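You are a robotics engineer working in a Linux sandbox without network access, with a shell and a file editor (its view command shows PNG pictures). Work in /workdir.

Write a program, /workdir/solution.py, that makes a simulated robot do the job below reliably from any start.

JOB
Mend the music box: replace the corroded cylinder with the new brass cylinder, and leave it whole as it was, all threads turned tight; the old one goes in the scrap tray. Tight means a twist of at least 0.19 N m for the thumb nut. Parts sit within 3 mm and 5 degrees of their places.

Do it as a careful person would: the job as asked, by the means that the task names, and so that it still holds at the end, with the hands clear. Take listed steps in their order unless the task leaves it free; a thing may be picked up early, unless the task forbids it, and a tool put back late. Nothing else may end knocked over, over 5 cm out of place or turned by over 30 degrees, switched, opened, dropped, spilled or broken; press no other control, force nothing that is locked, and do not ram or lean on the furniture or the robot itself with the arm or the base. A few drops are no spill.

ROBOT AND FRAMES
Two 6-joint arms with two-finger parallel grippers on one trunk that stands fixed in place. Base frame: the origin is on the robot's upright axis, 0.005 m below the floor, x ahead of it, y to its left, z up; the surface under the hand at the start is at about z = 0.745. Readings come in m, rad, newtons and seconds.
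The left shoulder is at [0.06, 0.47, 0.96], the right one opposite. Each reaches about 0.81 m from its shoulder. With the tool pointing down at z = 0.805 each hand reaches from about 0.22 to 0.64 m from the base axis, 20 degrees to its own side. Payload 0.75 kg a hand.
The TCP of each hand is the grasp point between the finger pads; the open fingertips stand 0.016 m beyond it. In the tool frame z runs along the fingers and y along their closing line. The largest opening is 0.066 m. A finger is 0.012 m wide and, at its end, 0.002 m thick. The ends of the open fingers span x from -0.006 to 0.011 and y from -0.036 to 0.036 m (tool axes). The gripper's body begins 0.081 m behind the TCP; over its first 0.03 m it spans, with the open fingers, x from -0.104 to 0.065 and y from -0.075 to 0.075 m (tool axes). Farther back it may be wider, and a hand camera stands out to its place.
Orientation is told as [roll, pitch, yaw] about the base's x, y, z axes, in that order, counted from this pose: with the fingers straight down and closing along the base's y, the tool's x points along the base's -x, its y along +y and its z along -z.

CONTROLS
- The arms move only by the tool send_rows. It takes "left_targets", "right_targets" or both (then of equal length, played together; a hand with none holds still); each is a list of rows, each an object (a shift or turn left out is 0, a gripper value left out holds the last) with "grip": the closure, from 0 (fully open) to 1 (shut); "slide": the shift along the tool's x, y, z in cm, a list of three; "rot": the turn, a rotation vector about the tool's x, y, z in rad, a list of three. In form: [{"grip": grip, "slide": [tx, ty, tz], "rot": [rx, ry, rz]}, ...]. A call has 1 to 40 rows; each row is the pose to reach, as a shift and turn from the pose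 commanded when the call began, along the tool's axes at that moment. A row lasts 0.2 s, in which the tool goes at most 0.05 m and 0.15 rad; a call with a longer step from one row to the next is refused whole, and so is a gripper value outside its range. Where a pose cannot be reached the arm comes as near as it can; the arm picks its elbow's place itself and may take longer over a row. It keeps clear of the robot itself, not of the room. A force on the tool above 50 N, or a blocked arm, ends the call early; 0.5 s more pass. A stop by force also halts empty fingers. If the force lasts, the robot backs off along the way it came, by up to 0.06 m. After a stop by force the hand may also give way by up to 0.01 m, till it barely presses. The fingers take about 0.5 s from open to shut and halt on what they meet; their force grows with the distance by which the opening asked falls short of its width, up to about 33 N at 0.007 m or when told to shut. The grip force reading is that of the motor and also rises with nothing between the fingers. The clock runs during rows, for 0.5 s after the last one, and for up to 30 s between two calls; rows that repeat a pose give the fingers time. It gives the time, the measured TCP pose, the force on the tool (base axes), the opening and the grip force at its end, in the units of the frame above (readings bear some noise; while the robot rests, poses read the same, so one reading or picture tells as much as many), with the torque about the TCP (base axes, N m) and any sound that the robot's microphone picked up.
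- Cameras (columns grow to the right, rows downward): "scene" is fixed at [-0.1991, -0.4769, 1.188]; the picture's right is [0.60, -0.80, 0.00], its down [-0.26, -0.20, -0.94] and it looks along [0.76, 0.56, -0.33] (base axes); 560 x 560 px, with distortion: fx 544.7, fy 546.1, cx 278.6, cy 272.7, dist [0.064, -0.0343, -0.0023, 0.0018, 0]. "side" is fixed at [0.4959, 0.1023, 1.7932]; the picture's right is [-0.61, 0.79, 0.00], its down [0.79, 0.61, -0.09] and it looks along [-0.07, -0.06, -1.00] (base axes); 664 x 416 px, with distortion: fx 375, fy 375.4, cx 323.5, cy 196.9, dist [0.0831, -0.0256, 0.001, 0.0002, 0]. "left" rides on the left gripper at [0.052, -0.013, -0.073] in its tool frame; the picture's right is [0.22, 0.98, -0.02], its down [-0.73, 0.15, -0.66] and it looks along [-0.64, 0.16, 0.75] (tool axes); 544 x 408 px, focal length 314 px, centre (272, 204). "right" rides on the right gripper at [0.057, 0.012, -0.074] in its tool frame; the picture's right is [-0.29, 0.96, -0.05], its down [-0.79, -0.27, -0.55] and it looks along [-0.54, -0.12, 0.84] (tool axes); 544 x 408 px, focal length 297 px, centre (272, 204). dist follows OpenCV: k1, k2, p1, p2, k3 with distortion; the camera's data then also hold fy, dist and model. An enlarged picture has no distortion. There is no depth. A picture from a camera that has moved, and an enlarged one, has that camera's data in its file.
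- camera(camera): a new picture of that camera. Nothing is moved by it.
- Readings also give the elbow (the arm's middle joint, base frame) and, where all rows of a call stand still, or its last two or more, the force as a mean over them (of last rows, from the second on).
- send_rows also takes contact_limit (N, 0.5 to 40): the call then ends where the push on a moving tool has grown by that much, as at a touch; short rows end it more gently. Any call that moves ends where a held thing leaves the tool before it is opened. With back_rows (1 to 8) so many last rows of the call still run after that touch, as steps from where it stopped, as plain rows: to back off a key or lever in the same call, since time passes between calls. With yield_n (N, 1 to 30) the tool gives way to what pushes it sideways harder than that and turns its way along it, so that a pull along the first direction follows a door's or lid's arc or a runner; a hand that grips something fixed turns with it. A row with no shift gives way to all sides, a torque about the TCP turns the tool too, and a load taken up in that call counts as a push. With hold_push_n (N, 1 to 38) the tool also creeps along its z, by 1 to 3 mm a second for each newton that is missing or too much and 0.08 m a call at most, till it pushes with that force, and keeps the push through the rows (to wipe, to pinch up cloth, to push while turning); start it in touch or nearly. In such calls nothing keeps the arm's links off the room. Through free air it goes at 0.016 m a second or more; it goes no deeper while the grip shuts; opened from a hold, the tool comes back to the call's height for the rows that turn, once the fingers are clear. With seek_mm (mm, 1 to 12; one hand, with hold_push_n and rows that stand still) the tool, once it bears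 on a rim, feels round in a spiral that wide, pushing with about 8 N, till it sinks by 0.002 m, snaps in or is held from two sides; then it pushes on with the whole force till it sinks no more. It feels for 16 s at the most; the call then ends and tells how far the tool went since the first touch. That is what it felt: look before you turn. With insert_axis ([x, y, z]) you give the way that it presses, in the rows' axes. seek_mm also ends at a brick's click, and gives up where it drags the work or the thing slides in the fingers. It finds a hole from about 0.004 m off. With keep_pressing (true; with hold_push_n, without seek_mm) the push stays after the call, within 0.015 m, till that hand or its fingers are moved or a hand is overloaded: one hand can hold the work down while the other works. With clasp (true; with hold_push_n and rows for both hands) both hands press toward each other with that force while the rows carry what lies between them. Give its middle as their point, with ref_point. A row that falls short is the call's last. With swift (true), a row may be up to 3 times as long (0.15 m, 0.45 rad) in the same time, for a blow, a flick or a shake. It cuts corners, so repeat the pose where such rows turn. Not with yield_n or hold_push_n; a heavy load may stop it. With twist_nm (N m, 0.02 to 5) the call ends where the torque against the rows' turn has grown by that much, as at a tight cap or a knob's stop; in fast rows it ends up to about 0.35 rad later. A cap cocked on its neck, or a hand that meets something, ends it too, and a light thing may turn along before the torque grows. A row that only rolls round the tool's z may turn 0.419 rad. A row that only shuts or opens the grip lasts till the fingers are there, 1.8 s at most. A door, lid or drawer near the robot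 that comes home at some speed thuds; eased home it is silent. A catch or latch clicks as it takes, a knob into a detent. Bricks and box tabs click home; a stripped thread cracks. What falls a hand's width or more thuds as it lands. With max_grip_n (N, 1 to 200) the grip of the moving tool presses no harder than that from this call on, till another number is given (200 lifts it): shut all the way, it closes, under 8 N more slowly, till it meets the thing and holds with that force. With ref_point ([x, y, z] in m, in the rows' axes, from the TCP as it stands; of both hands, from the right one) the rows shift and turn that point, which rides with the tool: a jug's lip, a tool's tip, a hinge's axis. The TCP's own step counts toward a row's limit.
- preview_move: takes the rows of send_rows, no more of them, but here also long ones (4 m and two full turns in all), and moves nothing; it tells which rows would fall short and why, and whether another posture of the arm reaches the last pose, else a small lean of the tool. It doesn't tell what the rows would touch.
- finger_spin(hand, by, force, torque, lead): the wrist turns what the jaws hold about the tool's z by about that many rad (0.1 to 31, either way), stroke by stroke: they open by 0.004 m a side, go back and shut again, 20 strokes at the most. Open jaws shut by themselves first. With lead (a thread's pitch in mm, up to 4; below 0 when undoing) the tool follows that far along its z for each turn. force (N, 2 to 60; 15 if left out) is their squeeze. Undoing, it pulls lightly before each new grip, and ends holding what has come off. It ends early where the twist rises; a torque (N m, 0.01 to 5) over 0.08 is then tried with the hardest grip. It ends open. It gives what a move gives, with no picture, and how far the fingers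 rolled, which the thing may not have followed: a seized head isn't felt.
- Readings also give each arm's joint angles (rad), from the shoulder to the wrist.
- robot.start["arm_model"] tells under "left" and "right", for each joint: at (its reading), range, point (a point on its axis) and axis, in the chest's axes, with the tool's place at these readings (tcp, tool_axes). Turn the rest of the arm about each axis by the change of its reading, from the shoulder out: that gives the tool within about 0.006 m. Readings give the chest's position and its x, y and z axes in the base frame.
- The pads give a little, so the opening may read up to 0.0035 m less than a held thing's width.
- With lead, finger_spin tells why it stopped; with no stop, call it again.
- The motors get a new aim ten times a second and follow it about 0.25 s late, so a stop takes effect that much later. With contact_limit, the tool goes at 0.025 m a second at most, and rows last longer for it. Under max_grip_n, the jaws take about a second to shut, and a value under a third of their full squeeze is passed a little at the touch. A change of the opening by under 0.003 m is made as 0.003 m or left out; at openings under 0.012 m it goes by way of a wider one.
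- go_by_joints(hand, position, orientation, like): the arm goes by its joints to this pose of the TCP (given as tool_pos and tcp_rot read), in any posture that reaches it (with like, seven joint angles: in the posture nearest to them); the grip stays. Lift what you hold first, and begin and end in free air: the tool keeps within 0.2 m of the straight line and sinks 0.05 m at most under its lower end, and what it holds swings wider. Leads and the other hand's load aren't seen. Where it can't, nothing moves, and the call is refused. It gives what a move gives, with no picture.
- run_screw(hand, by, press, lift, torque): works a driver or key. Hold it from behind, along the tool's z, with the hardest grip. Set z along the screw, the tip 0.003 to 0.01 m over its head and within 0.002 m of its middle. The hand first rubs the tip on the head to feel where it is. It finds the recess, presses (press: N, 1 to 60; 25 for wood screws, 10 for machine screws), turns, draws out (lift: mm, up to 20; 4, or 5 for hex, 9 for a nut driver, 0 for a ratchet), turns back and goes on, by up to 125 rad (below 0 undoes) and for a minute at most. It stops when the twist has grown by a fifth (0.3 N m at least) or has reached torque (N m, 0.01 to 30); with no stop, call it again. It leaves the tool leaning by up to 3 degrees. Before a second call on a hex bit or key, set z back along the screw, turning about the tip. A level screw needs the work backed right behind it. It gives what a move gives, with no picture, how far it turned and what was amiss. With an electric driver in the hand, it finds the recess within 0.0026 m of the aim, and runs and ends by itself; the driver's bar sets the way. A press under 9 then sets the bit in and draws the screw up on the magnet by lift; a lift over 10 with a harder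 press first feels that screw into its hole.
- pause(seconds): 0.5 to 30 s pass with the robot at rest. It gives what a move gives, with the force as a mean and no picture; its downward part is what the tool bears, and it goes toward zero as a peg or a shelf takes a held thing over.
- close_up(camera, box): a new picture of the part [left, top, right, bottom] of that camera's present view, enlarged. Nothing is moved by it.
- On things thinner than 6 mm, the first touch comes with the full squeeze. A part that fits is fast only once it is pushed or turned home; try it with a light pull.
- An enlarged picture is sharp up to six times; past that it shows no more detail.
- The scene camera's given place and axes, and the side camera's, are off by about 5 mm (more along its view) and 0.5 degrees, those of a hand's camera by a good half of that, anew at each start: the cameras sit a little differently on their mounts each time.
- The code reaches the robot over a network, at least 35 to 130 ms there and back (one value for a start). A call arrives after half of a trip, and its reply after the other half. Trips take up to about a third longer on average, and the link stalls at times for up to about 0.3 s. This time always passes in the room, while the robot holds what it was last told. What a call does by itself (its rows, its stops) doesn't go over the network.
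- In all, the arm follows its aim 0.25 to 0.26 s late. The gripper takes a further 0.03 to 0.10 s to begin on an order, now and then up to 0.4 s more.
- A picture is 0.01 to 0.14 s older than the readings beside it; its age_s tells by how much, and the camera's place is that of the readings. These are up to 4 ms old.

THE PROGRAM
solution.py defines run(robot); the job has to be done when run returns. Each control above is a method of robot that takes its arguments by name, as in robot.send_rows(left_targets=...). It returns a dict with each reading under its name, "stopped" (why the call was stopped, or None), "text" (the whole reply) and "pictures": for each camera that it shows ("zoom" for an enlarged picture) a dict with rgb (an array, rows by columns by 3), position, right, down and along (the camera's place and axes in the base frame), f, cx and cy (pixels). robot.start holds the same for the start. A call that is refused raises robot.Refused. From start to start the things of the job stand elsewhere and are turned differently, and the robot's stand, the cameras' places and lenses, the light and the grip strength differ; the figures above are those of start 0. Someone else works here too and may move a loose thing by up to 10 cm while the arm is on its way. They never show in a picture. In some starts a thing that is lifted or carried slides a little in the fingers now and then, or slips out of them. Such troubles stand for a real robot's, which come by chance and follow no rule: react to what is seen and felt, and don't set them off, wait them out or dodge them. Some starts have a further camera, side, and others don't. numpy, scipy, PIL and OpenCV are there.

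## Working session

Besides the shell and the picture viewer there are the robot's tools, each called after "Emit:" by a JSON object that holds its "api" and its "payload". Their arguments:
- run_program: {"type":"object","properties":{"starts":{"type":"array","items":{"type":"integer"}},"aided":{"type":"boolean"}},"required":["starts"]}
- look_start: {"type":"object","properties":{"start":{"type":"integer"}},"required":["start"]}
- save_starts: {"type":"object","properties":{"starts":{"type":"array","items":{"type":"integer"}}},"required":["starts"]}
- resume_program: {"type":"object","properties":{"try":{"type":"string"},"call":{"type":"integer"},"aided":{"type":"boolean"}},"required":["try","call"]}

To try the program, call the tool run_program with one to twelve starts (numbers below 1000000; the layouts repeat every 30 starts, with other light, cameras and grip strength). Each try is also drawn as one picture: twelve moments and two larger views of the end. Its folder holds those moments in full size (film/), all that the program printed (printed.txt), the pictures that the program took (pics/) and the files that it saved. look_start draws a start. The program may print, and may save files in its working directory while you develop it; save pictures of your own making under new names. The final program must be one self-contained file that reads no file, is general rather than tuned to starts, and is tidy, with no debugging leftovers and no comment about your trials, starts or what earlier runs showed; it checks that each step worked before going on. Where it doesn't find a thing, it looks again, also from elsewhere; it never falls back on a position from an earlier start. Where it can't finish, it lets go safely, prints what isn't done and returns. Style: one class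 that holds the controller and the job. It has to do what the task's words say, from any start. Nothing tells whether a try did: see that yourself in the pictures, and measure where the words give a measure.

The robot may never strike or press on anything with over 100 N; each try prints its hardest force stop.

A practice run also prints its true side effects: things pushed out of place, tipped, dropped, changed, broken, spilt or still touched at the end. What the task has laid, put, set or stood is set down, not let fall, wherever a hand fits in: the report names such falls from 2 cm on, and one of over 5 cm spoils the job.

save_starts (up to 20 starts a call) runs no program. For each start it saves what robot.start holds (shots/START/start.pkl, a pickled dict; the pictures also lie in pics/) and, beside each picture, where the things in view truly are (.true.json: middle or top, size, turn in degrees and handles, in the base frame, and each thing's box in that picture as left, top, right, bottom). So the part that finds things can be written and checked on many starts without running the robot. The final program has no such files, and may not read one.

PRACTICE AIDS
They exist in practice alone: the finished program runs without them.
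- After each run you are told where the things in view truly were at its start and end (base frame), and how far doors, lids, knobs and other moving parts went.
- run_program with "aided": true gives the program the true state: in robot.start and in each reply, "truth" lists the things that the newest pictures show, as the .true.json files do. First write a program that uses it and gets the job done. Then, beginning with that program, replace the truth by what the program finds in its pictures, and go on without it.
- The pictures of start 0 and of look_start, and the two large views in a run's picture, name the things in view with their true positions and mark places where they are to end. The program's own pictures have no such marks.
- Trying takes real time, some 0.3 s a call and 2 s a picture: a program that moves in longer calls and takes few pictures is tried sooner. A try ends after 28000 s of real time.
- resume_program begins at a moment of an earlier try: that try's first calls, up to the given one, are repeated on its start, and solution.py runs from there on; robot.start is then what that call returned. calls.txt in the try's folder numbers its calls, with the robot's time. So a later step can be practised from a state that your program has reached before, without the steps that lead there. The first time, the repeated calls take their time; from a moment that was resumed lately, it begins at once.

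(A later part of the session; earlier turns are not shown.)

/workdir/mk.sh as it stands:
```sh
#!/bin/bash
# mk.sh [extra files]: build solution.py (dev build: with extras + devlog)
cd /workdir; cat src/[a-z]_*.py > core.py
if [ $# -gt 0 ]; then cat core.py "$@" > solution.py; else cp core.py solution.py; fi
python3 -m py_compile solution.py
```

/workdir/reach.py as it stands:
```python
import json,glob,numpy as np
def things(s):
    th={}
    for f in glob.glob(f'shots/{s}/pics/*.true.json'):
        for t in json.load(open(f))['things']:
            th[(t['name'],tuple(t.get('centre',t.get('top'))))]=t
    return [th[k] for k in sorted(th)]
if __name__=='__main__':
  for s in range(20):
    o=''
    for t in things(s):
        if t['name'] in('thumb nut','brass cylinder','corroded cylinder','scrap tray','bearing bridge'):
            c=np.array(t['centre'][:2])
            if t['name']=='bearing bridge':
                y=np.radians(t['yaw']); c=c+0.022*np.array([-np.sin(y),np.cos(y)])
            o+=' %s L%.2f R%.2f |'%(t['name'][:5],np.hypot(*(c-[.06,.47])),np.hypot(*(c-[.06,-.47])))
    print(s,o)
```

```bash
cd /workdir && sed -n 400,780p src/c_ctrl.py
```

```text
        """A view of a place from this far, in the half of the picture that the fingers leave free.

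        spin counts from the way out from the shoulder.  It and the lean give way to the body and the leaflet.
        """
        def hindrance(goal):
            hand = apply(goal, HAND)
            return max(0, BODY_FRONT - hand[:, 0].min()) + max(0, 0.24 - stretch(arm, goal)) + self.on_paper(hand)

        point, spin = arm.mount[:3, 3] + distance * np.array([-0.36, 0, 0.93]), spin + heading(centre - arm.shoulder)
        goals = [reachable(arm, pinch(centre, spin + aside, lean + more, point), LONG_STRETCH, centre)
                 for aside in (0, -0.3, 0.3, -0.6, 0.6) for more in (0, 0.3, -0.25)]
        self.fly(arm, min(goals, key=hindrance), None if arm.load else FULL_OPENING)
        return self.look(arm)

    def look_round(self, centre, distance):
        """Views of a place from two sides."""
        arm, aside = self.nearest_arm(shift(centre)), self.chance.uniform(-0.2, 0.2)
        return [self.overlook(arm, centre, distance, aside + 0.8 * side, 0.1) for side in SIDES]

    def survey(self):
        """Views of the whole table from high up, each time from slightly other places."""
        views = []
        for arm in self.arms:
            for out, lean in [(0.33, 0.12), (0.2, 0.38), (0.04, 0.2)] + self.chance.uniform(-0.04, 0.04, (3, 2)):
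                self.fly(arm, pinch([0.23 + 0.2 * lean, out * arm.side, arm.shoulder[2] + 0.12], 0, lean),
                         None if arm.load else FULL_OPENING)
                views.append(self.look(arm))
        return views

    def ground(self):
        """The height of what a falling part would come to lie on, at each cell of the table's grid."""
        eye, heights = np.array([0.45, 0, self.table + 50]), 0
        rays = np.c_[TABLE_GRID, np.full(len(TABLE_GRID), self.table)] - eye
        for solids, place in self.surroundings():
            heights = np.maximum(heights, 50 - 50 * cast(solids, apply(inv(place), eye), rays @ place[:3, :3])[0])
        return self.table + cv2.dilate(heights.reshape(GRID_SHAPE), None).ravel()

    def sightings(self, views, cells, thing=None):
        """Search cells of the table's grid for a thing, or for the box if none is given: poses, likeliest first."""
        fallen = thing not in (None, self.tray) and thing.lost_at is not None
        solids, ways = (self.solids(thing), thing.postures) if thing else (self.box_solids(), BOX_POSTURES)
        shapes = [(solids, turns) for turns in (ways if fallen else ways[:1])]
        if thing is self.new:
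            shapes.append((np.r_[solids, sized(HOLDER, self.scale)], ways[0]))
        if thing in (None, self.tray):
            cells = cells & (lattice(*map(range, GRID_SHAPE)) % 2 == 0).all(1)
        trials, found, ground = [], [], self.ground()[cells] if fallen else self.table
        for solids, turns in shapes * bool(cells.any()):
            places = np.repeat(turns[:, None], cells.sum(), 1)
            places[..., :2, 3] = TABLE_GRID[cells] - turns[:, None, :2, :3] @ middle(solids)
            places[..., 2, 3] = ground - lowest(solids, turns[0, 2, :3])
            trials.append((solids, places))
        for view in views:
            self.show_others(view, thing)
            found += search(view, trials, 0.3 if fallen else 0.03)
        found.sort(key=lambda each: -each[0])
        print('   sightings', ' '.join('%.2f%s' % (m, (p[:3, 3] / MM).round()) for m, p in found[:4]))  # DBG
        return [place for worth, place in found if worth > 0.25]

    def find_box(self):
        """Find the box and look at it from three sides with each hand, which also shows the arms' errors."""
        for place in self.sightings(self.survey(), TABLE_GRID[:, 0] > 0.2)[:1]:
            self.estimate[BOX_STATE] = [*place[:2, 3], self.table, heading(place[:3, 0])]
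            self.covariance = np.diag(np.square(FIRST_DOUBT))
            for arm in self.arms[::-1]:
                for distance, spin in ((0.26, 0), (0.2, -0.7), (0.2, 0.7)):
                    view = self.overlook(arm, apply(self.box_pose(), 0.06 * Z), distance, spin)
                    self.see_box(view, afresh=True)
                    seen = table_tone(view, self.box_solids(), view.place @ self.box_pose())
                    self.palette[TABLE] += (seen - self.palette[TABLE]) / 2
                    print('   tone', seen)  # DBG
            self.box_found = True
            return
        raise Trouble("the music box isn't to be found")

    def size_tray(self, view, doubt):
        """Of the shapes that the tray may have, keep what fits best."""
        self.show_others(view, self.tray)
        self.tray.model = max((tray(210, width) for width in range(98, 128, 6)), key=lambda model: best_match(
            view, sized(model, 1), view.place @ self.tray.pose, doubt, True).share)

    def inspect(self, thing, arm):
        """Look at a thing from above, with its length across the picture.  Tells whether it is there."""
        place, (low, high) = self.where(thing), bounds(self.solids(thing))
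        arm, centre = arm or self.nearest_arm(place), apply(place, (low + high) / 2)
        spin = self.chance.uniform(-0.2, 0.2)
        if thing not in self.nuts:
            spin += wrap(heading(place[:3, 0]) + np.pi / 2 - heading(centre - arm.shoulder), np.pi)
        view = self.overlook(arm, centre, max(0.16, 1.15 * (high - low)[0]), spin, 0.25 * (thing in self.nuts))
        if thing.seated:
            self.see_box(view)
            return self.see(view, thing, [3 * MM] * 3 + [0.03] * 3, wide=True)
        doubt = [0.012, 0.012, 0.008, 0.015, 0.015, 0.08]
        if thing is self.tray:
            self.size_tray(view, doubt)
        if not self.see(view, thing, doubt, wide=True, least=0.4):
            return False
        if thing in self.nuts and bore_shows(view, self.solids(thing), view.place @ thing.pose) < 0.7:
            print('!  no bore')  # DBG
            return False
        if thing is self.tray:
            eye = inv(view.place)[:3, 3]
            thing.pose = levelled(thing.pose)
            thing.pose[:3, 3] = eye + (thing.pose[:3, 3] - eye) * (self.table - eye[2]) / (thing.pose[2, 3] - eye[2])
        elif self.misfit(thing) < 6 * MM:
            self.reassign(thing, seated=True)
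        elif thing is self.new and (self.holder is None or abs(thing.pose[2, 3] - self.table - 0.034) < 5 * MM):
            self.holder = levelled(thing.pose)
        return True

    def make_out(self, part, centre):
        """Look from two sides at where a fallen part seems to be.  Gives its pose if it is there."""
        solids, is_nut = self.solids(part), part in self.nuts
        views = self.look_round(centre, 0.18 if is_nut else 0.23)
        places = self.sightings(views, norm(TABLE_GRID - centre[:2], axis=1) < 0.03, part)
        worth, place = cross_check(views, solids, distinct(solids, places, 0.01, 0.3)[:20], is_nut)
        for _ in range(2 * is_nut):
            head = solids[1, :3]
            places = shift(apply(place, head)) @ np.concatenate(part.postures) @ shift(-head)
            worth, place = cross_check(views, solids, [place, *places], is_nut)
        print('!  make out', part.name[:5], '%.2f' % worth, F(gap(np.eye(4), place)))  # DBG
        buried = is_nut and self.room(apply(place, [middle(solids)]) + 9 * MM * Z)[0] < 2 * MM
        if buried or worth < max(0.6, 0.95 - 0.12 * part.vain_hunts):
            return None
        if part in self.cylinders:
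            return rolled_level(place @ pose(turn(Z * np.pi * (place[:3, 0] @ part.lost_at[:3, 0] < 0))))
        return place

    def hunt(self, thing):
        """Poses in which a thing may be: round where it was, on the whole table, along the table's near edge."""
        def best(views, cells):
            return distinct(self.solids(thing), self.sightings(views, cells, thing), 0.03)[:3]

        if thing.lost_at is not None:
            centre = np.r_[thing.lost_at[:2, 3], self.table + 0.03]
            near = norm(TABLE_GRID - centre[:2], axis=1) < 0.2
            yield from best(self.look_round(centre, 0.28), near & (density(self.pale, 0.02) < 0.8))
        views = self.survey()
        self.map_table(views)
        paper = density(self.pale, 0.04) > (0.2 if thing.lost_at is None else 0.65)
        yield from best(views, (density(self.bare, 0.08) > 0.2) & (TABLE_GRID[:, 0] > 0.2) & ~paper)
        views = [self.overlook(arm, np.array([0.26, out * arm.side, self.table]), 0.32, -spin * arm.side, 0)
                 for arm in self.arms for out, spin in ((0.1, 0.6), (0.33, 1.1))]
        yield from best(views, TABLE_GRID[:, 0] < 0.4)

    def locate(self, thing, arm=None):
        """Measure where a thing is.  If it isn't where it was, search for it."""
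        if self.bearer(thing) or thing.pose is not None and self.inspect(thing, arm):
            return
        if thing.pose is not None:
            self.forget(thing)
        print('!  search' if thing.lost_at is not None else '   search', thing.name, '@', len(self.robot.log))  # DBG
        for place in self.hunt(thing):
            if thing is self.tray or thing.lost_at is None:
                thing.pose = levelled(place)
            else:
                thing.pose = self.make_out(thing, apply(place, middle(self.solids(thing))))
            if thing.pose is not None and self.inspect(thing, arm):
                return
            thing.pose = None
        thing.vain_hunts += 1
        raise Trouble(f"the {thing.name} isn't to be found")

    def map_table(self, views):
        """Mark on the table's grid what looks like bare wood, and what is paper standing on it."""
        points = np.c_[TABLE_GRID, np.full(len(TABLE_GRID), self.table)]
        votes, white = np.zeros(len(points)), np.zeros(len(points), bool)
        for view in views:
            view.blockers = [(solids, view.place @ place) for solids, place in self.surroundings()]
            spots = apply(view.place, points)
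            seen = in_sight(view, spots, 3 * MM)
            tone = sample(cv2.GaussianBlur(view.image, (0, 0), 2), project(view, spots)[None])[0]
            beside = seen & (self.room(points) < 0.04)
            if beside.sum() > 20:
                odd = tone - np.median(tone[beside], 0)
                votes += seen * np.sign(1 - norm(odd / [1.0, 0.12, 0.18], axis=1))
                white |= seen & (tone[:, 0] > 4.95) & (odd[:, 0] > 0.3) & (odd[:, 0] - 2 * odd[:, 2] > 0.6)
        self.bare, self.pale = votes > 0, density(white, 0.03) > 0.45
        dump_map(self, views)  # DBG

    # ------------------------------------------------------------ planning

    def room(self, points, without=None):
        """How far each point is from the things on the table."""
        nearest = np.inf
        for solids, place in self.surroundings(without):
            offsets = apply(inv(place), points)[:, None] - solids[:, :3]
            offsets[..., :2] = abs(offsets[..., :2])
            nearest = np.minimum(nearest, norm(np.maximum(offsets - solids[:, 3:6], 0), axis=2).min(1))
        return nearest

    def on_paper(self, points):
        """Near 1 if any of these points is in the leaflet, which leans back from its foot."""
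        return under(points - 0.45 * (points[:, 2:] - self.table) * X, density(self.pale, 0.015)).max().round(1)

    def strain(self, arm, part, grasp, place, clearance=4 * MM):
        """How awkward it is to hold a part so in this pose: infinite if out of reach or in the way of things."""
        goal = place @ grasp.tool
        length, low = stretch(arm, goal), goal[2, 3] < self.table + 0.15
        if not 0.22 < length < FULL_STRETCH - 0.01 or low and goal[2, 2] > -np.cos(MOST_LEAN + 0.05):
            return np.inf
        angles, hand = inverse(arm, goal), apply(goal, HAND)
        room = min(self.room(hand, part).min(), hand[:, 0].min() - BODY_FRONT)
        margin = min((angles - arm.limits[:, 0]).min(), (arm.limits[:, 1] - angles).min(), angles[4])
        if margin < 0.2 or room < clearance or hand[:, 2].min() < self.table + 8 * MM:
            return np.inf
        fingers = apply(goal, finger_ends(grasp.width))
        pinched = 2 * MM - np.minimum(self.room(fingers, part), fingers[:, 2] - self.table)
        return ((max(0, length - 0.52) / 0.03) ** 2 + (norm(goal[:2, 2]) / 0.3) ** 2 + max(0, 0.7 - margin)
                + max(0, 0.02 - room) / 0.01 + 2 * pinched.clip(0).sum() / MM + 20 * self.on_paper(hand))

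    def grasps(self, part):
        """The ways to hold a part: the tool's pose in its axes, the width, the offset along it, the drawbacks."""
        return [SimpleNamespace(tool=pinch(np.array(place) * self.scale * MM, spin, lean, FINGERTIPS - 2 * MM * Z),
                                width=width * self.scale * MM, along=place[0],
                                cost=cost + min(3, 8 * abs(lean - np.clip(lean, *part.leans))))
                for place, spin, width, most_lean, cost in part.holds
                for lean in np.arange(-3.1, 3.11, 0.1) if abs(lean) < most_lean]

    @staticmethod
    def present_grasp(arm):
        return SimpleNamespace(tool=inv(arm.load.pose), width=arm.held_width)

    def turnings(self, arm, part, *places):
        """The poses in which a part may as well be at these places, given that it is round."""
        if part in self.cylinders:
            rolls = [0, -0.12, 0.12] + [-0.3, 0.3, -0.45, 0.45] * bool(places[0][2, 3] < self.table + 0.05)
            return [rolled_level(place) @ pose(turn(X * roll)) for roll in rolls for place in places]
        if part in self.nuts:
            return [place @ pose(turn(Z * (heading((place[:3, 3] - arm.shoulder + 4 * Z) @ place[:3, :3]) + spin)))
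                    for place in places for spin in SPINS]
        return places

    def easiest(self, arm, part, grasp, places):
        """Of these poses of a part, the one that strains least in this grasp: strain, pose."""
        return min(((self.strain(arm, part, grasp, place) + 0.03 * rank, place)
                    for rank, place in enumerate(places)), key=lambda each: each[0])

    def in_tray(self):
        return [self.tray.pose @ pose(turn(Z * spin), Z * (4 + 15 * self.scale) * MM) for spin in (0, np.pi)]

    def meeting(self, arm, spin):
        """The cylinder's pose where it changes hands, rolled towards this arm."""
        roll = -arm.side * np.sign(np.cos(spin))
        return pose(turn(Z * spin) @ turn(X * roll), [0.33, 0, self.table + 0.2])

    def choose_grasp(self, arm, part, grasps, *stops):
        """The grasp that serves best at all stops, each a list of poses that would do: strain, arm, grasp."""
        return min(((sum(self.easiest(arm, part, grasp, places)[0] for places in stops) + grasp.cost, arm, grasp)
                    for grasp in grasps), key=lambda each: each[0])

    def plan(self, part, targets):
        """How to get a part to one of the targets, if it can be: a list of (arm, grasp), and how the hands meet."""
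        plans, grasps = [(np.inf, [], None)], self.grasps(part)
        for arm in self.arms:
            strain, *hand = self.choose_grasp(arm, part, grasps, self.turnings(arm, part, self.where(part)),
                                              self.turnings(arm, part, *targets))
            plans.append((strain, [hand], None))
        if part in self.cylinders and min(plan[0] for plan in plans) > 12:
            for giver, taker in (self.arms, self.arms[::-1]):
                for spin, along in lattice([0, np.pi], [-19, 19]):
                    give, take = (
                        self.choose_grasp(arm, part, [grasp for grasp in grasps if grasp.along == offset],
                                          self.turnings(arm, part, *places), [self.meeting(arm, spin)])
                        for arm, offset, places in ((giver, along, [self.where(part)]), (taker, -along, targets)))
                    plans.append((give[0] + take[0] - 8, [give[1:], take[1:]], spin))
        print('plan', part.name, ['%.1f %s' % (p[0], [G(*h) for h in p[1]]) for p in sorted(plans, key=lambda p: p[0])[:1]])  # DBG
        return min(plans, key=lambda plan: plan[0])[1:]

    def righting_grasp(self, part):
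        """The arm and grasp with which a part can be taken up and laid down most nearly upright.

        The bridge falls back from the tips of its arms, so it has to go round the other way.
        """
        grasps = self.grasps(part)
        for grasp in grasps:
            tilt = righting(grasp.tool)
            grasp.cost += 30 * (norm(tilt) if tilt[0] < 1.3 else 2 * np.pi - tilt[0])
        strain, *hand = min((self.choose_grasp(arm, part, grasps, self.turnings(arm, part, self.where(part)))
                             for arm in self.arms), key=lambda each: each[0])
        print('righting', part.name, '%.1f' % strain, G(*hand))  # DBG
        if strain == np.inf:
            raise Trouble(f"the {part.name} is out of reach")
        return hand

    def beyond_things(self):
        """How far each cell of the table's grid lies outside the ground among and behind the things."""
        corners = np.concatenate([apply(place, lattice(*np.transpose(bounds(solids))))
                                  for solids, place in self.surroundings()])[:, :2]
        sides = ConvexHull(np.r_[corners, corners + [0.3, 0]]).equations
        return (TABLE_GRID @ sides[:, :2].T + sides[:, 2]).max(1, initial=0)

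    def resting_places(self, arm):
        """Poses on bare table, clear of everything, in which the arm can lay its load down; the best first."""
        part, grasp, solids = arm.load, self.present_grasp(arm), self.solids(arm.load)
        posture = turn(righting(grasp.tool))
        outline = lattice(*(np.linspace(a, b, int((b - a) / 0.02) + 2) for a, b in zip(*bounds(solids))))
        clear = inset(self.bare)
        spots = np.c_[TABLE_GRID, np.full(len(TABLE_GRID), self.table - lowest(solids, posture[2]))]
        spots = spots[(clear.ravel() > 0.03) & (norm(spots - arm.shoulder, axis=1) < EASY_STRETCH + arm.hand_length)]
        facing = heading(posture @ grasp.tool[:3, 1]) - np.pi / 2
        places = np.array([pose(turn(Z * (heading(spot - arm.shoulder) + spin - facing)) @ posture, spot)
                           for spot in spots for spin in SPINS]).reshape(-1, 4, 4)
        feet, hands = apply_all(places, outline), (places @ grasp.tool)[:, :3, 3]
        edge = np.minimum(under(feet, clear).min(1), under(hands, inset(~self.pale)) - 0.08)
        worth = (np.minimum(edge, 0.05) - 0.6 * under(feet, self.beyond_things()).max(1)
                 - 0.003 * np.resize(SPINS ** 2, len(edge)) - 0.08 * norm(hands - self.box_pose()[:3, 3], axis=1)
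                 - 0.15 * np.maximum(norm(hands - arm.shoulder, axis=1) - 0.52, 0))
        for index in np.argsort(-worth):
            if (edge[index] > 0.015 and 0.3 < stretch(arm, places[index] @ grasp.tool) < EASY_STRETCH
                    and self.room(feet[index], part).min() > min(edge[index], 0.045) - 0.005
                    and self.strain(arm, part, grasp, places[index], 0.018) < np.inf):
                yield places[index]

    def handy_place(self, arm):
        """A resting place from which the load can be taken on: to its seat, or from the other side to right it."""
        part, tool = arm.load, inv(arm.load.pose)
        seaters = [self.choose_grasp(each, part, self.grasps(part), self.turnings(each, part, self.seat_pose(part)))
                   for each in self.arms]

        def handy(place):
            if place[2, 2] < 0.9:
                return stretch(arm, swing(Z * np.pi, place[:3, 3]) @ place @ tool) < EASY_STRETCH
            return part in self.cylinders or any(
                strain + self.easiest(each, part, grasp, self.turnings(each, part, levelled(place)))[0] < np.inf
                for strain, each, grasp in seaters)

        return next(filter(handy, self.resting_places(arm)), None)

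    # ------------------------------------------------------------ handling

    def close_on(self, arm, part, width):
        self.grip(arm, 0)
        print('   grip %.1f of %.1f' % (self.opening(arm) / MM, width / MM))  # DBG
        arm.held_width = width
        if not -4 * MM < self.opening(arm) - width < 2.5 * MM:
            if not (part.seated or self.bearer(part)):
                self.forget(part)
            raise Trouble(f"the fingers missed the {part.name}")
        arm.held_width, part.vain_hunts = self.opening(arm), 0

    def let_go(self, arm):
        self.relax(arm)
        self.grip(arm, arm.held_width + 0.016)

    def see_load(self, arm, view, wide, least):
        """Measure how the load lies in the fingers.  Tells whether that could be done."""
        if self.opening(arm) < arm.held_width - 5 * MM:
            raise Trouble(f"the {arm.load.name} has slipped out of the fingers")
        doubt = [3 * MM] * 3 + [0.08] * 3 if wide else [MM, MM, 2 * MM] + [0.04] * 3
        return self.see(view, arm.load, doubt, wide, least)

    def check_load(self, arm, view, wide=True):
        if not self.see_load(arm, view, wide, least=0.25):
            raise Trouble(f"the {arm.load.name} has slid far in the fingers")

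    def pick(self, part, arm, grasp):
        def goal():
            return self.where(part) @ grasp.tool

        print('pick', part.name)  # DBG
        turning = self.easiest(arm, part, grasp, self.turnings(arm, part, self.where(part)))[1]
        part.pose = inv(self.frame(part)) @ turning
        self.fly(arm, shift(0.035 * Z) @ goal(), grasp.width + 0.018)
        for height in (0.004, 0):
            view = self.look(arm)
            if part.seated:
                self.see_box(view)
            if not self.see(view, part, [(0.7 if part.seated else 3) * MM] * 3 + [0.01] * 3, not part.seated):
                raise Trouble(f"the {part.name} isn't where it was")
            if height:
                self.travel(arm, shift(height * Z) @ goal(), 0.006)
        self.settle(arm, goal())
        self.close_on(arm, part, grasp.width)
        self.reassign(part, arm)
        part.pose[1, 3] = inv(grasp.tool)[1, 3]
        self.travel(arm, shift(0.03 * Z) @ self.tool_pose(arm), 0.003)
        self.check_load(arm, self.look(arm))

    def hand_over(self, giver, taker, grasp, spin):
        def goal():
```

```bash
cd /workdir && sed -n 780,1140p src/c_ctrl.py; cat devlog.py
```

```text
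        def goal():
            place, wanted = self.where(part), self.meeting(taker, spin)
            return place @ pose(turn(X * gap(np.eye(4), inv(place) @ wanted)[3])) @ grasp.tool

        part = giver.load
        print('hand over', part.name)  # DBG
        self.fly(giver, self.meeting(giver, spin) @ inv(part.pose))
        self.relax(giver)
        self.check_load(giver, self.look(giver))
        self.fly(taker, goal() @ shift([0.04, 0, -0.1]), FULL_OPENING, alone=False)
        for doubt, back in ((0.012, 0.04), (0.004, 0.004), (0.002, 0)):
            if not self.see(self.look(taker), part, [doubt] * 3 + [0.001, 4 * doubt, 4 * doubt], wide=doubt > 0.01):
                raise Trouble(f"the {taker.name} hand doesn't see the {part.name}")
            if back:
                self.travel(taker, goal() @ shift(-back * Z), 0.008, grasp.width + 0.02)
        self.settle(taker, goal())
        rolled = goal() @ inv(grasp.tool)
        self.close_on(taker, part, grasp.width)
        self.reassign(part, taker)
        part.pose = inv(self.tool_pose(taker)) @ rolled
        part.pose[1, 3] = 0
        self.let_go(giver)
        self.travel(giver, self.tool_pose(giver) @ shift(-0.09 * Z), 0.01)
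        self.park(giver)
        self.check_load(taker, self.look(taker))

    def set_down(self, arm, place):
        """Lay the load on the table or in the tray; by feel alone if it isn't clear how it is held.

        A part that is laid down tilted may swivel in the fingers instead of bearing the hand up.
        """
        part, tilted = arm.load, place[2, 2] < 0.95
        print('set down', part.name)  # DBG
        self.fly(arm, shift(0.07 * Z) @ place @ inv(part.pose))
        seen = self.see_load(arm, self.look(arm), wide=True, least=0.4)
        if not seen: print('!  blind')  # DBG
        goal = place @ inv(part.pose)
        if seen:
            self.travel(arm, shift(0.014 * Z) @ goal, 0.007)
        borne = self.lower(arm, shift(-(0.005 if tilted else 0.012) * Z) @ goal)
        if not (borne or tilted) or seen and self.height(arm) > goal[2, 3] + 0.009:
            raise Trouble(f"the {part.name} doesn't come to rest where it should")
        print('   rests', F(gap(place, self.where(part))))  # DBG
        self.reassign(part)
        part.pose = levelled(part.pose)
        if tilted or not seen:
            self.forget(part)
        self.let_go(arm)
        self.travel(arm, shift(0.035 * Z) @ self.tool_pose(arm), 0.006)

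    def lay_down(self, arm):
        """Lay the load on the table, at a place not tried before."""
        place = self.handy_place(arm)
        place = next(self.resting_places(arm), None) if place is None else place
        if place is None:
            raise Trouble(f"there is no room to lay the {arm.load.name} down")
        print('rest', arm.load.name, F(gap(np.eye(4), place)))  # DBG
        self.bare = self.bare & (norm(TABLE_GRID - place[:2, 3], axis=1) > GRID_STEP)
        self.set_down(arm, place)

    def fit(self, arm):
        """Put the load in its seat, feeling round for it if it lands on the rim."""
        part = arm.load
        print('fit', part.name)  # DBG
        clear, home, slack = np.multiply((19, 5, 3.5) if part in self.nuts else (25, 0, 7) if part is self.bridge
                                         else (14, 0, 4), self.scale * MM)
        turning = inv(self.seat_pose(part)) @ self.easiest(
            arm, part, self.present_grasp(arm), self.turnings(arm, part, self.seat_pose(part)))[1]

        def goal(height, aside=(0, 0)):
            return self.seat_pose(part) @ shift([*aside, height]) @ turning @ inv(part.pose)

        def deepest():
            """The height down to which the part is pressed: no farther than the fingertips stay clear."""
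            tips = finger_ends(arm.held_width)
            return next((height for height in np.arange(home - 0.6 * slack, home + slack, MM / 2)
                         if self.room(apply(goal(height), tips)).min() > MM), home + slack)

        def watch(wide=False):
            view = self.look(arm)
            self.see_box(view)
            self.check_load(arm, view, wide)
            if self.room(apply(goal(home), HAND)).min() < 2 * MM or stretch(arm, goal(home)) > FULL_STRETCH:
                raise Trouble(f"the {part.name} has turned too far in the fingers")

        self.fly(arm, goal(clear + 0.02))
        watch(wide=True)
        for peck in range(14):
            aside = slack / 7 * np.sqrt(max(0, peck - 1)) * np.array([np.cos(2.4 * peck), np.sin(2.4 * peck)])
            self.travel(arm, goal(clear, aside), 0.004)
            watch()
            self.settle(arm, goal(clear, aside), 0.5 * MM)
            self.lower(arm, goal(deepest(), aside))
            self.relax(arm)
            watch()
            error = gap(np.eye(4), inv(self.seat_pose(part)) @ self.where(part) @ inv(turning))
            print('!  peck' if peck > 2 else '   peck', part.name, peck, F(error))  # DBG
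            if error[2] < home + slack and norm(error[:2]) < slack:
                break
        else:
            raise Trouble(f"the {part.name} doesn't go into its seat")
        self.reassign(part, seated=True)
        part.pose = shift(Z * home)
        self.let_go(arm)
        self.travel(arm, shift(0.03 * Z) @ self.tool_pose(arm), 0.006)

    def lay_aside(self, part):
        """Take a part up, unless a hand has it, and lay it on the table as nearly upright as can be."""
        if not self.bearer(part):
            self.map_table(self.survey())
            self.pick(part, *self.righting_grasp(part))
        self.lay_down(self.bearer(part))

    def fetch(self, part, targets):
        """Get a part into a hand that reaches one of the targets, and tell which.

        A part that lies wrong for this, or that is still held from a failed try, is only laid aside.
        """
        hands, spin = ([], None) if self.bearer(part) else self.plan(part, targets)
        if not hands:
            return self.lay_aside(part)
        self.pick(part, *hands[0])
        if spin is not None:
            self.hand_over(self.bearer(part), *hands[1], spin)
        return self.bearer(part)

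    # ------------------------------------------------------------ turning the nuts

    def plan_strokes(self, nut):
        """Which arm turns a nut, at what lean, and how far its hand can swing to either side."""
        home = self.seat_pose(nut)
        arm = self.nearest_arm(home)
        plans = [SimpleNamespace(arm=arm, nut=nut, home=home, lean=lean) for lean in np.arange(0.2, 0.71, 0.05)]
        for plan in plans:
            plan.swing = max([0] + [spin for spin in np.arange(0.1, 2.0, 0.05)
                                    if stretch(arm, self.on_nut(plan, spin)) < LONG_STRETCH])
        plan = max(plans, key=lambda plan: plan.swing - 0.6 * plan.lean)
        print('strokes', nut.name, arm.name, 'lean %.2f swing %.2f' % (plan.lean, plan.swing))  # DBG
        if plan.swing < 0.3:
            raise Trouble(f"the {nut.name} is out of reach")
        return plan

    def on_nut(self, plan, spin, height=0.0):
        place = apply(self.seat_pose(plan.nut), Z * (plan.nut.pose[2, 3] + 12 * self.scale * MM + height))
        return pinch(place, heading(place - plan.arm.shoulder) + spin, plan.lean)

    def swing_to(self, plan, spin, offset, pace):
        """Swing the leaning hand round the nut's axis, off its place by offset(spin)."""
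        spins = np.linspace(plan.spin, spin, max(2, int(np.ceil(abs(spin - plan.spin) / pace))) + 1)
        self.follow(plan.arm, [shift(offset(each)) @ self.on_nut(plan, each) for each in spins[1:]])
        plan.spin = spin

    def see_nut(self, plan):
        """Measure how high the nut stands on its stud."""
        view = self.look(plan.arm)
        self.see_box(view)
        if not self.see(view, plan.nut, [0.3 * MM, 0.3 * MM, 4 * MM] + [0.001] * 3):
            raise Trouble(f"the {plan.nut.name} isn't on its stud")
        plan.nut.pose = shift(Z * plan.nut.pose[2, 3])
        return plan.nut.pose[2, 3]

    def reach_round(self, plan, spin):
        self.fly(plan.arm, self.on_nut(plan, spin, 0.035), 0.044)
        self.see_nut(plan)
        self.travel(plan.arm, self.on_nut(plan, spin, 3 * MM), 0.006)
        plan.spin = spin

    def regrip(self, plan, spin):
        """Swing the open hand back and take the nut anew.  Tells how high it stands."""
        self.swing_to(plan, spin, lambda _: 2 * MM * Z, 0.12)
        height = self.see_nut(plan)
        self.settle(plan.arm, self.on_nut(plan, spin), 0.9 * MM)
        self.close_on(plan.arm, plan.nut, NUT_WIDTH * self.scale * MM)
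        plan.start, plan.level = spin, self.height(plan.arm) - self.on_nut(plan, spin)[2, 3]
        return height

    def twist(self, plan, by, press):
        """Turn the held nut, bearing down on it.  Tells the torque against that.

        Strokes drag the box a little, so each is bent slightly towards where the box first stood.
        """
        strayed = (plan.home - self.seat_pose(plan.nut))[:3, 3] * [1, 1, 0]
        bend = strayed / np.clip(norm(strayed) / (2 * MM), 2, 4) / (2 * plan.swing)
        self.swing_to(plan, plan.spin + by, lambda spin: Z * (plan.level - press) + bend * abs(spin - plan.start), 0.08)
        torque = -np.sign(by) * self.reading(plan.arm, "wrist_torque")[2]
        print('      twist %.2f %.2f' % (plan.spin, torque), 'fz %.0f w %.1f' % (self.reading(plan.arm, 'contact_force')[2], self.opening(plan.arm) / MM), F(gap(self.tool_pose(plan.arm), self.on_nut(plan, plan.spin))))  # DBG
        return torque

    def unscrew(self, nut):
        """Turn a nut anticlockwise until it climbs no more."""
        plan, heights = self.plan_strokes(nut), []
        self.reach_round(plan, -plan.swing)
        idle = int(np.ceil(1.3 * np.pi / plan.swing))
        while len(heights) <= idle or heights[-1] - heights[-1 - idle] > 0.5 * MM or heights[-1] < 2.5 * MM:
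            if len(heights) * plan.swing > 12 * np.pi:
                raise Trouble(f"the {nut.name} doesn't come off")
            heights.append(self.regrip(plan, -plan.swing))
            if len(heights) == 1:
                while plan.spin < plan.swing - 0.1 and (self.twist(plan, 0.08, 6 * MM) > 0.12
                                                        or plan.spin < 0.2 - plan.swing):
                    pass
            self.twist(plan, plan.swing - plan.spin, MM)
            self.let_go(plan.arm)
        print('   heights', (np.array(heights) / MM).round(1))  # DBG

    def tighten(self, plan, drag):
        """Turn a nut that bears in small steps, from further grips if the pads slip.  Tells the torque reached."""
        reached = 0
        for start in (0.3, 0.15, 0):
            self.regrip(plan, start)
            before = 0
            while plan.spin > start - 0.29 and reached < TIGHT:
                torque = self.twist(plan, -0.05, 5 * MM) - drag
                reached, before = max(reached, (before + torque) / 2), torque
            self.let_go(plan.arm)
            print('   tight', plan.nut.name[:5], 'drag %.2f reached %.2f height %.1f' % (drag, reached, plan.nut.pose[2, 3] / MM))  # DBG
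            if not SNUG / 2 < reached < TIGHT:
                break
        return reached

    def screw_down(self, nut):
        """Run a nut down its stud until it bears, then turn it tight."""
        plan, torques = self.plan_strokes(nut), [0]
        self.reach_round(plan, plan.swing)
        for _ in range(int(9 * np.pi / plan.swing)):
            self.regrip(plan, plan.swing)
            bears = False
            while plan.spin > 0.1 - plan.swing and not bears:
                torques.append(self.twist(plan, -min(0.2, plan.spin + plan.swing), 1.5 * MM))
                drag = np.clip(np.median(torques), 0, 0.08)
                bears = torques[-1] > drag + SNUG
            self.let_go(plan.arm)
            reached = self.tighten(plan, drag) if bears else 0
            if reached > SNUG:
                nut.tight = reached > ENOUGH
                print('!  tight %.2f' % reached)  # DBG
                return

    # ------------------------------------------------------------ the steps, and how to tell that they are done

    def take_off(self, part):
        if part in self.nuts and part.seated:
            self.unscrew(part)
        self.lay_aside(part)

    def is_off(self, part):
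        place = self.where(part)
        return not self.bearer(part) and place[2, 3] < self.table + 0.007 and place[2, 2] > 0.98

    def scrap(self, part):
        arm = self.fetch(part, self.in_tray())
        if arm:
            self.locate(self.tray, arm)
            places = self.turnings(arm, part, *self.in_tray())
            self.set_down(arm, self.easiest(arm, part, self.present_grasp(arm), places)[1])

    def is_scrapped(self, part):
        self.locate(self.tray)
        ends = apply(inv(self.tray.pose) @ self.where(part), np.outer(SIDES, 0.06 * X))
        return part.laid and (abs(ends) < [0.1, 0.05, 0.032]).all()

    def put_in(self, part):
        arm = self.fetch(part, [self.seat_pose(part)])
        if arm:
            self.fit(arm)

    def is_in(self, part):
        print('   is_in', part.name, part.seated, F(gap(np.eye(4), part.pose)))  # DBG
        return part.seated and self.misfit(part) < 3 * MM

    def fasten(self, nut):
        if not nut.seated:
            self.locate(self.bridge)
            self.put_in(nut if self.bridge.seated else self.bridge)
        if nut.seated:
            self.screw_down(nut)

    def is_fast(self, nut):
        return nut.tight and self.is_in(nut)

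    # ------------------------------------------------------------ the job

    def get_clear(self, arm):
        """After trouble: note a lost load, draw the hand back and park it anew, so that its aim is known again."""
        if arm.load and self.opening(arm) < arm.held_width - 5 * MM:
            self.forget(arm.load)
        if not arm.load:
            self.grip(arm, max(self.opening(arm), arm.held_width) + 0.016)
        if self.height(arm) < self.table + 0.25:
            back = Z if arm.load else -arm.command[:3, 2]
            self.send(arm, [reachable(arm, shift(0.06 * back) @ arm.command, FULL_STRETCH - 0.01)], rows_each=10)
        arm.parked = False
        self.park(arm)

    def get_ready(self):
        """Make up for whatever is missing before a step: clear hands, cameras, the things' places."""
        for arm in sorted(self.arms, key=lambda arm: arm.load is not None):
            if self.troubled:
                self.get_clear(arm)
        self.troubled = False
        for arm in self.arms:
            if not arm.calibrated:
                self.park(arm)
                self.calibrate_camera(arm)
        if not self.box_found:
            self.find_box()
        for thing in self.things:
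            if thing.pose is None:
                self.locate(thing)

    def achieve(self, act, is_done, part):
        """Work at a step until a fresh look shows that it is done.  Tells whether it is."""
        for _ in range(12):
            try:
                self.get_ready()
                self.locate(part)
                if is_done(part):
                    return True
                print('STEP', act.__name__, part.name, '@', len(self.robot.log))  # DBG
                act(part)
            except (Trouble, ValueError, self.robot.Refused) as trouble:
                print(f"Trouble: {trouble}")
                print('!  @', len(self.robot.log), act.__name__, part.name)  # DBG
                import traceback; print(traceback.format_exc())  # DBG
                self.troubled = True
        return False

    def withdraw(self):
        """Lay down what a hand still holds, and park both arms."""
        for arm in 3 * self.arms:
            try:
                if self.troubled:
                    self.get_clear(arm)
                if arm.load:
                    self.lay_down(arm)
                self.park(arm)
            except (Trouble, ValueError, self.robot.Refused):
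                self.troubled = True

    def repair(self):
        steps = [(self.take_off, self.is_off, part) for part in (*self.nuts, self.bridge)]
        steps += [(self.scrap, self.is_scrapped, self.old)]
        steps += [(self.put_in, self.is_in, part) for part in (self.new, self.bridge)]
        steps += [(self.fasten, self.is_fast, nut) for nut in self.nuts]
        while steps and self.achieve(*steps[0]):
            del steps[0]
        self.withdraw()
        for act, _, part in steps:
            print(f"Not done: {act.__name__.replace('_', ' ')} the {part.name}")


def run(robot):
    MusicBoxRepair(robot).repair()

import pickle as _pk, time as _tm, traceback as _tb
class _Rec:
    """development only: records every call"""
    def __init__(s, robot):
        s._r = robot; s.start = robot.start; s.Refused = robot.Refused
        s._left = {}; s._count = 0; s._rng = np.random.default_rng(int(robot.start['pictures']['left']['rgb'].sum()))
        s.log = [('start', {}, s._slim(robot.start), 0)]
    def _slim(s, r):
        d = {k: v for k, v in r.items() if k != 'pictures'}
        d['pictures'] = {c: {k: v for k, v in p.items() if k != 'rgb'} for c, p in r['pictures'].items()}
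        return d
    def _inject(s, kw):
        key = next(k for k in kw if k.endswith('_targets')); a = key[:-8]; rows = kw[key]
        last = next(e[2] for e in s.log[::-1] if 'left_tool_pos' in e[2])
        w = last[a + '_gripper_width']
        if last[a + '_gripper_force'] < 20 or w < 0.003:
            s._left.pop(a, None)
        elif norm(rows[-1]['slide']) > 1.8:
            if a not in s._left:
                s._left[a] = 2.5 + s._rng.exponential(_INJECT[1]) % 36 if s._rng.random() < _INJECT[0] and s._count < _INJECT[2] else 1e9
            p = np.zeros(3)
            for k, row in enumerate(rows):
                s._left[a] -= norm(row['slide'] - p); p = np.array(row['slide'])
                if s._left[a] < 0:
                    s._count += 1
                    s._r.send_rows(**{key: rows[:k + 1]})
                    s._r.send_rows(**{key: [{'grip': max(0, 1 - (w + 0.008) / 0.066)}]})
                    r = s._r.send_rows(**{key: [{'grip': 1.0}]})
                    r['stopped'] = 'INJECTED slip'
                    return r
        return s._r.send_rows(**kw)
    def __getattr__(s, n):
        def f(**kw):
            t = _tm.time()
            try:
                r = s._inject(kw) if n == 'send_rows' and _INJECT[0] else getattr(s._r, n)(**kw)
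            except s.Refused as e:
                s.log.append((n, kw, {'refused': str(e), 'pictures': {}}, 0)); print('REFUSED', n, e); raise
            s.log.append((n, kw, s._slim(r), _tm.time() - t))
            if n == 'camera' and r.get('truth'):
                print('   T', ' '.join('%s(%d,%d,%d y%d t%d)' % (t['name'][:5], *np.round(np.array(t['centre']) * 1e3), t['yaw'], t['tilt']) for t in r['truth'] if t['name'][:5] in _WATCH and 'centre' in t and 'leaflet' not in t['name']))
            extra = [l for l in r['text'].split('\n') if l and not l.startswith(('t:', 'left_', 'right_', 'chest', 'left joints', 'right joints'))]
            if extra and n not in ('camera', 'close_up'): print('   TEXT', len(s.log) - 1, extra)
            return r
        return f
_WATCH = ['music', 'thumb', 'beari', 'corro', 'brass']
np.set_printoptions(precision=4, suppress=True, linewidth=200)
def F(e):
    return '[%.1f %.1f %.1f|%.1f %.1f %.1f]' % (*e[:3] * 1e3, *np.degrees(e[3:]))
def G(arm, g):
    return '%s a%d w%d spin %.0f lean %.1f' % (arm.name, g.along, g.width * 1e3, np.degrees(heading(g.tool[:3, 1])) - 90, np.arctan2(-g.tool[2, 0], -g.tool[2, 2]))
_DUMP = []
def dump(view, name, solids, guess, match):
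    if not hasattr(view, 'i'): view.i = len(_REC[0].log) - 1
    _DUMP.append(dict(i=view.i, name=name, solids=solids, guess=guess, place=match.place, share=match.share, amount=match.amount, mount=view.mount, opening=view.opening, blockers=view.blockers, cam=view.place, palette=view.palette.copy()))
def dump_map(j, views):
    _DUMP.append(dict(i=-1, name='map', bare=j.bare, pale=j.pale, est=j.estimate.copy(), sur=j.surroundings(), views=[(v.place, v.mount, v.opening) for v in views], at=len(_REC[0].log), palette=j.palette.copy(), mounts=[a.mount for a in j.arms]))
_REC = []
_INJECT = globals().get('_INJECT', [0, 15, 99])
_run = run
def run(robot):
    rec = _Rec(robot); _REC.append(rec); t = _tm.time(); c = _tm.process_time()
    import io, contextlib, faulthandler, resource
    faulthandler.enable(open('fault.txt', 'w'))
    class Tee(io.StringIO):
        f = open('out.txt', 'w')
        def write(s, x): s.f.write(x); s.f.flush(); return super().write(x)
    buf = Tee()
    try:
        with contextlib.redirect_stdout(buf):
            _run(rec)
    except Exception:
        buf.write(_tb.format_exc()); print(_tb.format_exc()[-500:])
    finally:
        print('\n'.join(l.replace('the commanded pose is now the measured one', '').replace('stopped in row', '') for l in buf.getvalue().split('\n') if l.startswith(('!', 'Not done', 'Trouble')))[-900:])
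        _pk.dump(rec.log, open('log.pkl', 'wb')); _pk.dump(_DUMP, open('dump.pkl', 'wb'))
        print('real %.0f s, cpu %.0f s, rss %d MB' % (_tm.time() - t, _tm.process_time() - c, resource.getrusage(0).ru_maxrss / 1024))
```

```bash
cd /workdir && export OMP_NUM_THREADS=1 OPENBLAS_NUM_THREADS=1 && ./mk.sh devlog.py && cat mock.py | head -70 && (timeout 550 python3 mock.py Trouble,Not 0 1 2 3 4 5 6 7 8 9 > /tmp/m1.txt 2>&1 & timeout 550 python3 mock.py Trouble,Not 10 11 12 13 14 15 16 17 18 19 > /tmp/m2.txt 2>&1; wait); tail -n 30 /tmp/m1.txt /tmp/m2.txt
```

```text
"""planning-only dry run: perfect vision, dead-band joints; checks limits and hand clearance"""
import sys,pickle,io,contextlib,traceback,time
import solution as S
from solution import *
from reach import things
class Bot:
    Refused=KeyError
    def __init__(s,start): s.start=start;s.r=dict(start);s.log=[];s.warn=set()
    def bind(s,j): s.j=j;s.cmd={a.name:a.command for a in j.arms};s.q={a.name:j.angles(a) for a in j.arms}
    def aim(s,a,c):
        q=inverse(a,c);w,f=s.j.leads(a,q);s.cmd[a.name]=c
        where=[x.name for x in traceback.extract_stack() if x.filename.endswith('solution.py') and x.name not in('repair','attempt','send','follow','travel')]
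        if (q<a.limits[:,0]+.09).any() or (q>a.limits[:,1]-.09).any() or q[4]<.1 or norm(gap(forward(a,q)[0],c))>.002: s.warn.add(f'LIMIT {a.name} {where} {np.flatnonzero((q<a.limits[:,0]+.09)|(q>a.limits[:,1]-.09))}')
        q=s.q[a.name]=np.clip(s.q[a.name],q-w-f,q-w+f);P=forward(a,q)[0]
        if P[2,3]<s.j.table+.2 and s.j.room(apply(P,HAND),a.load).min()<.002: s.warn.add(f'HIT {a.name} {where}')
        s.r=dict(s.r,stopped=None,text='',**{a.name+'_tool_pos':P[:3,3],a.name+'_tcp_rot':Rotation.from_matrix(P[:3,:3]@POINTING_DOWN).as_euler('xyz'),a.name+'_joint angles':np.insert(q,2,0)})
    def send_rows(s,**k):
        (n,rows),=k.items();a=getattr(s.j,n[:-8]);c=s.cmd[a.name];s.log.append(0)
        for w in rows[2::3]+rows[-1:]: s.aim(a,c@pose(turn(w['rot']),np.array(w['slide'])/100))
        if 'grip' in w: s.r[a.name+'_gripper_width']=.066*(1-w['grip'])
        return s.r
    def go_by_joints(s,hand,position,orientation,like):
        s.aim(getattr(s.j,hand),pose(Rotation.from_euler('xyz',orientation).as_matrix()@POINTING_DOWN,position));return s.r
class J(MusicBoxRepair):
    def look(s,arm): return SimpleNamespace(arm=arm,place=s.to_camera(arm))
    def see(s,*a,**k): return True
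    def see_box(s,*a,**k): return True
    def settle(s,arm,goal,*a): s.travel(arm,goal)
    def lower(s,arm,goal): s.travel(arm,shift(Z*(.012 if goal[2,3]<s.table+.04 else .002))@goal);return True
    def close_on(s,arm,part,width): s.grip(arm,width);arm.held_width=width
    def unscrew(s,nut):
        p=s.plan_strokes(nut);s.reach_round(p,-p.swing);s.regrip(p,-p.swing);s.twist(p,2*p.swing,0);s.let_go(p.arm);nut.pose=shift(Z*.005)
    def screw_down(s,nut): s.unscrew(nut);nut.tight=True;nut.pose=np.eye(4)
    def map_table(s,v): pass
    def locate(s,t,arm=None):
        if t.pose is None:
            s.look_round(np.r_[t.lost_at[:2,3],s.table+.03],0.28);s.look_round(t.lost_at[:3,3],0.18)
            P=s.put;up=P[2,:3]
            if t in s.nuts:
                a=np.arccos(up[2]);a=0 if a<.45 else .94 if a<1.25 else np.pi/2 if a<2.1 else np.pi;new=np.r_[up[:2]/norm(up[:2])*np.sin(a),np.cos(a)]
            else:
                a=np.degrees(np.arctan2(up[1],up[2]));a=np.radians(0 if -70<a<85 else -97 if -136<a<0 else 162);new=np.array([0,np.sin(a),np.cos(a)])
            R=P[:3,:3]@Rotation.align_vectors([up],[new])[0].as_matrix();t.pose=pose(R,[*P[:2,3],s.table-lowest(s.solids(t),R[2])])
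    def set_down(s,arm,place): s.put=place;super().set_down(arm,place)
def setup(n):
    bot=Bot(pickle.load(open(f'shots/{n}/start.pkl','rb')));j=J(bot);bot.bind(j);T={t['name']:t for t in things(n)};b=T['music box'];z=b['foot_top_z'][0]
    tp=lambda t:pose(turn(Z*np.radians(t['yaw'])),[*t['centre'][:2],z])
    j.estimate[24:]=[*b['centre'][:2],z,np.radians(b['yaw']),b['size'][0]/.24]
    j.box_found=j.left.calibrated=j.right.calibrated=True;j.holder=j.new.pose=tp(T['cylinder holder'])@shift(Z*.034*j.scale);j.tray.pose=tp(T['scrap tray'])
    P=np.c_[TABLE_GRID,np.full(len(TABLE_GRID),z)];room=j.room(P);on=P[room<.001]
    j.pale=np.zeros(len(P),bool)
    if 'music box leaflet' in T: u=apply(inv(tp(T['music box leaflet'])),P);j.pale=(abs(u[:,0])<.22)&(u[:,1]>-.1)
    j.bare=(room>.008)&(P[:,0]>on[:,0].min()-.02)&(P[:,1]>on[:,1].min()-.04)&(room<.2)&~j.pale
    return j,bot
if __name__=='__main__':
  for n in map(int,sys.argv[2:]):
    j,bot=setup(n);buf=io.StringIO();t=time.time();err=''
    try:
        with contextlib.redirect_stdout(buf): j.repair()
    except Exception: err=traceback.format_exc()[-400:]
    print(n,'%.0fs'%(time.time()-t),*bot.warn,err,*['| '+l.split('[',1)[-1].replace('right','R').replace('left','L').replace('thumb nut','').replace('spin ','s').replace('lean ','l').translate({39:None,34:None,91:None,93:None}) for l in buf.getvalue().split('\n') if l.startswith(tuple(sys.argv[1].split(',')))])
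==> /tmp/m1.txt <==
0 11s 
1 17s 
2 13s 
3 12s 
4 13s 
5 15s 
6 12s 
7 13s 
8 15s 
9 15s 

==> /tmp/m2.txt <==
10 14s 
11 12s 
12 13s 
13 11s 
14 13s 
15 14s 
16 12s 
17 11s 
18 14s 
19 16s 
```

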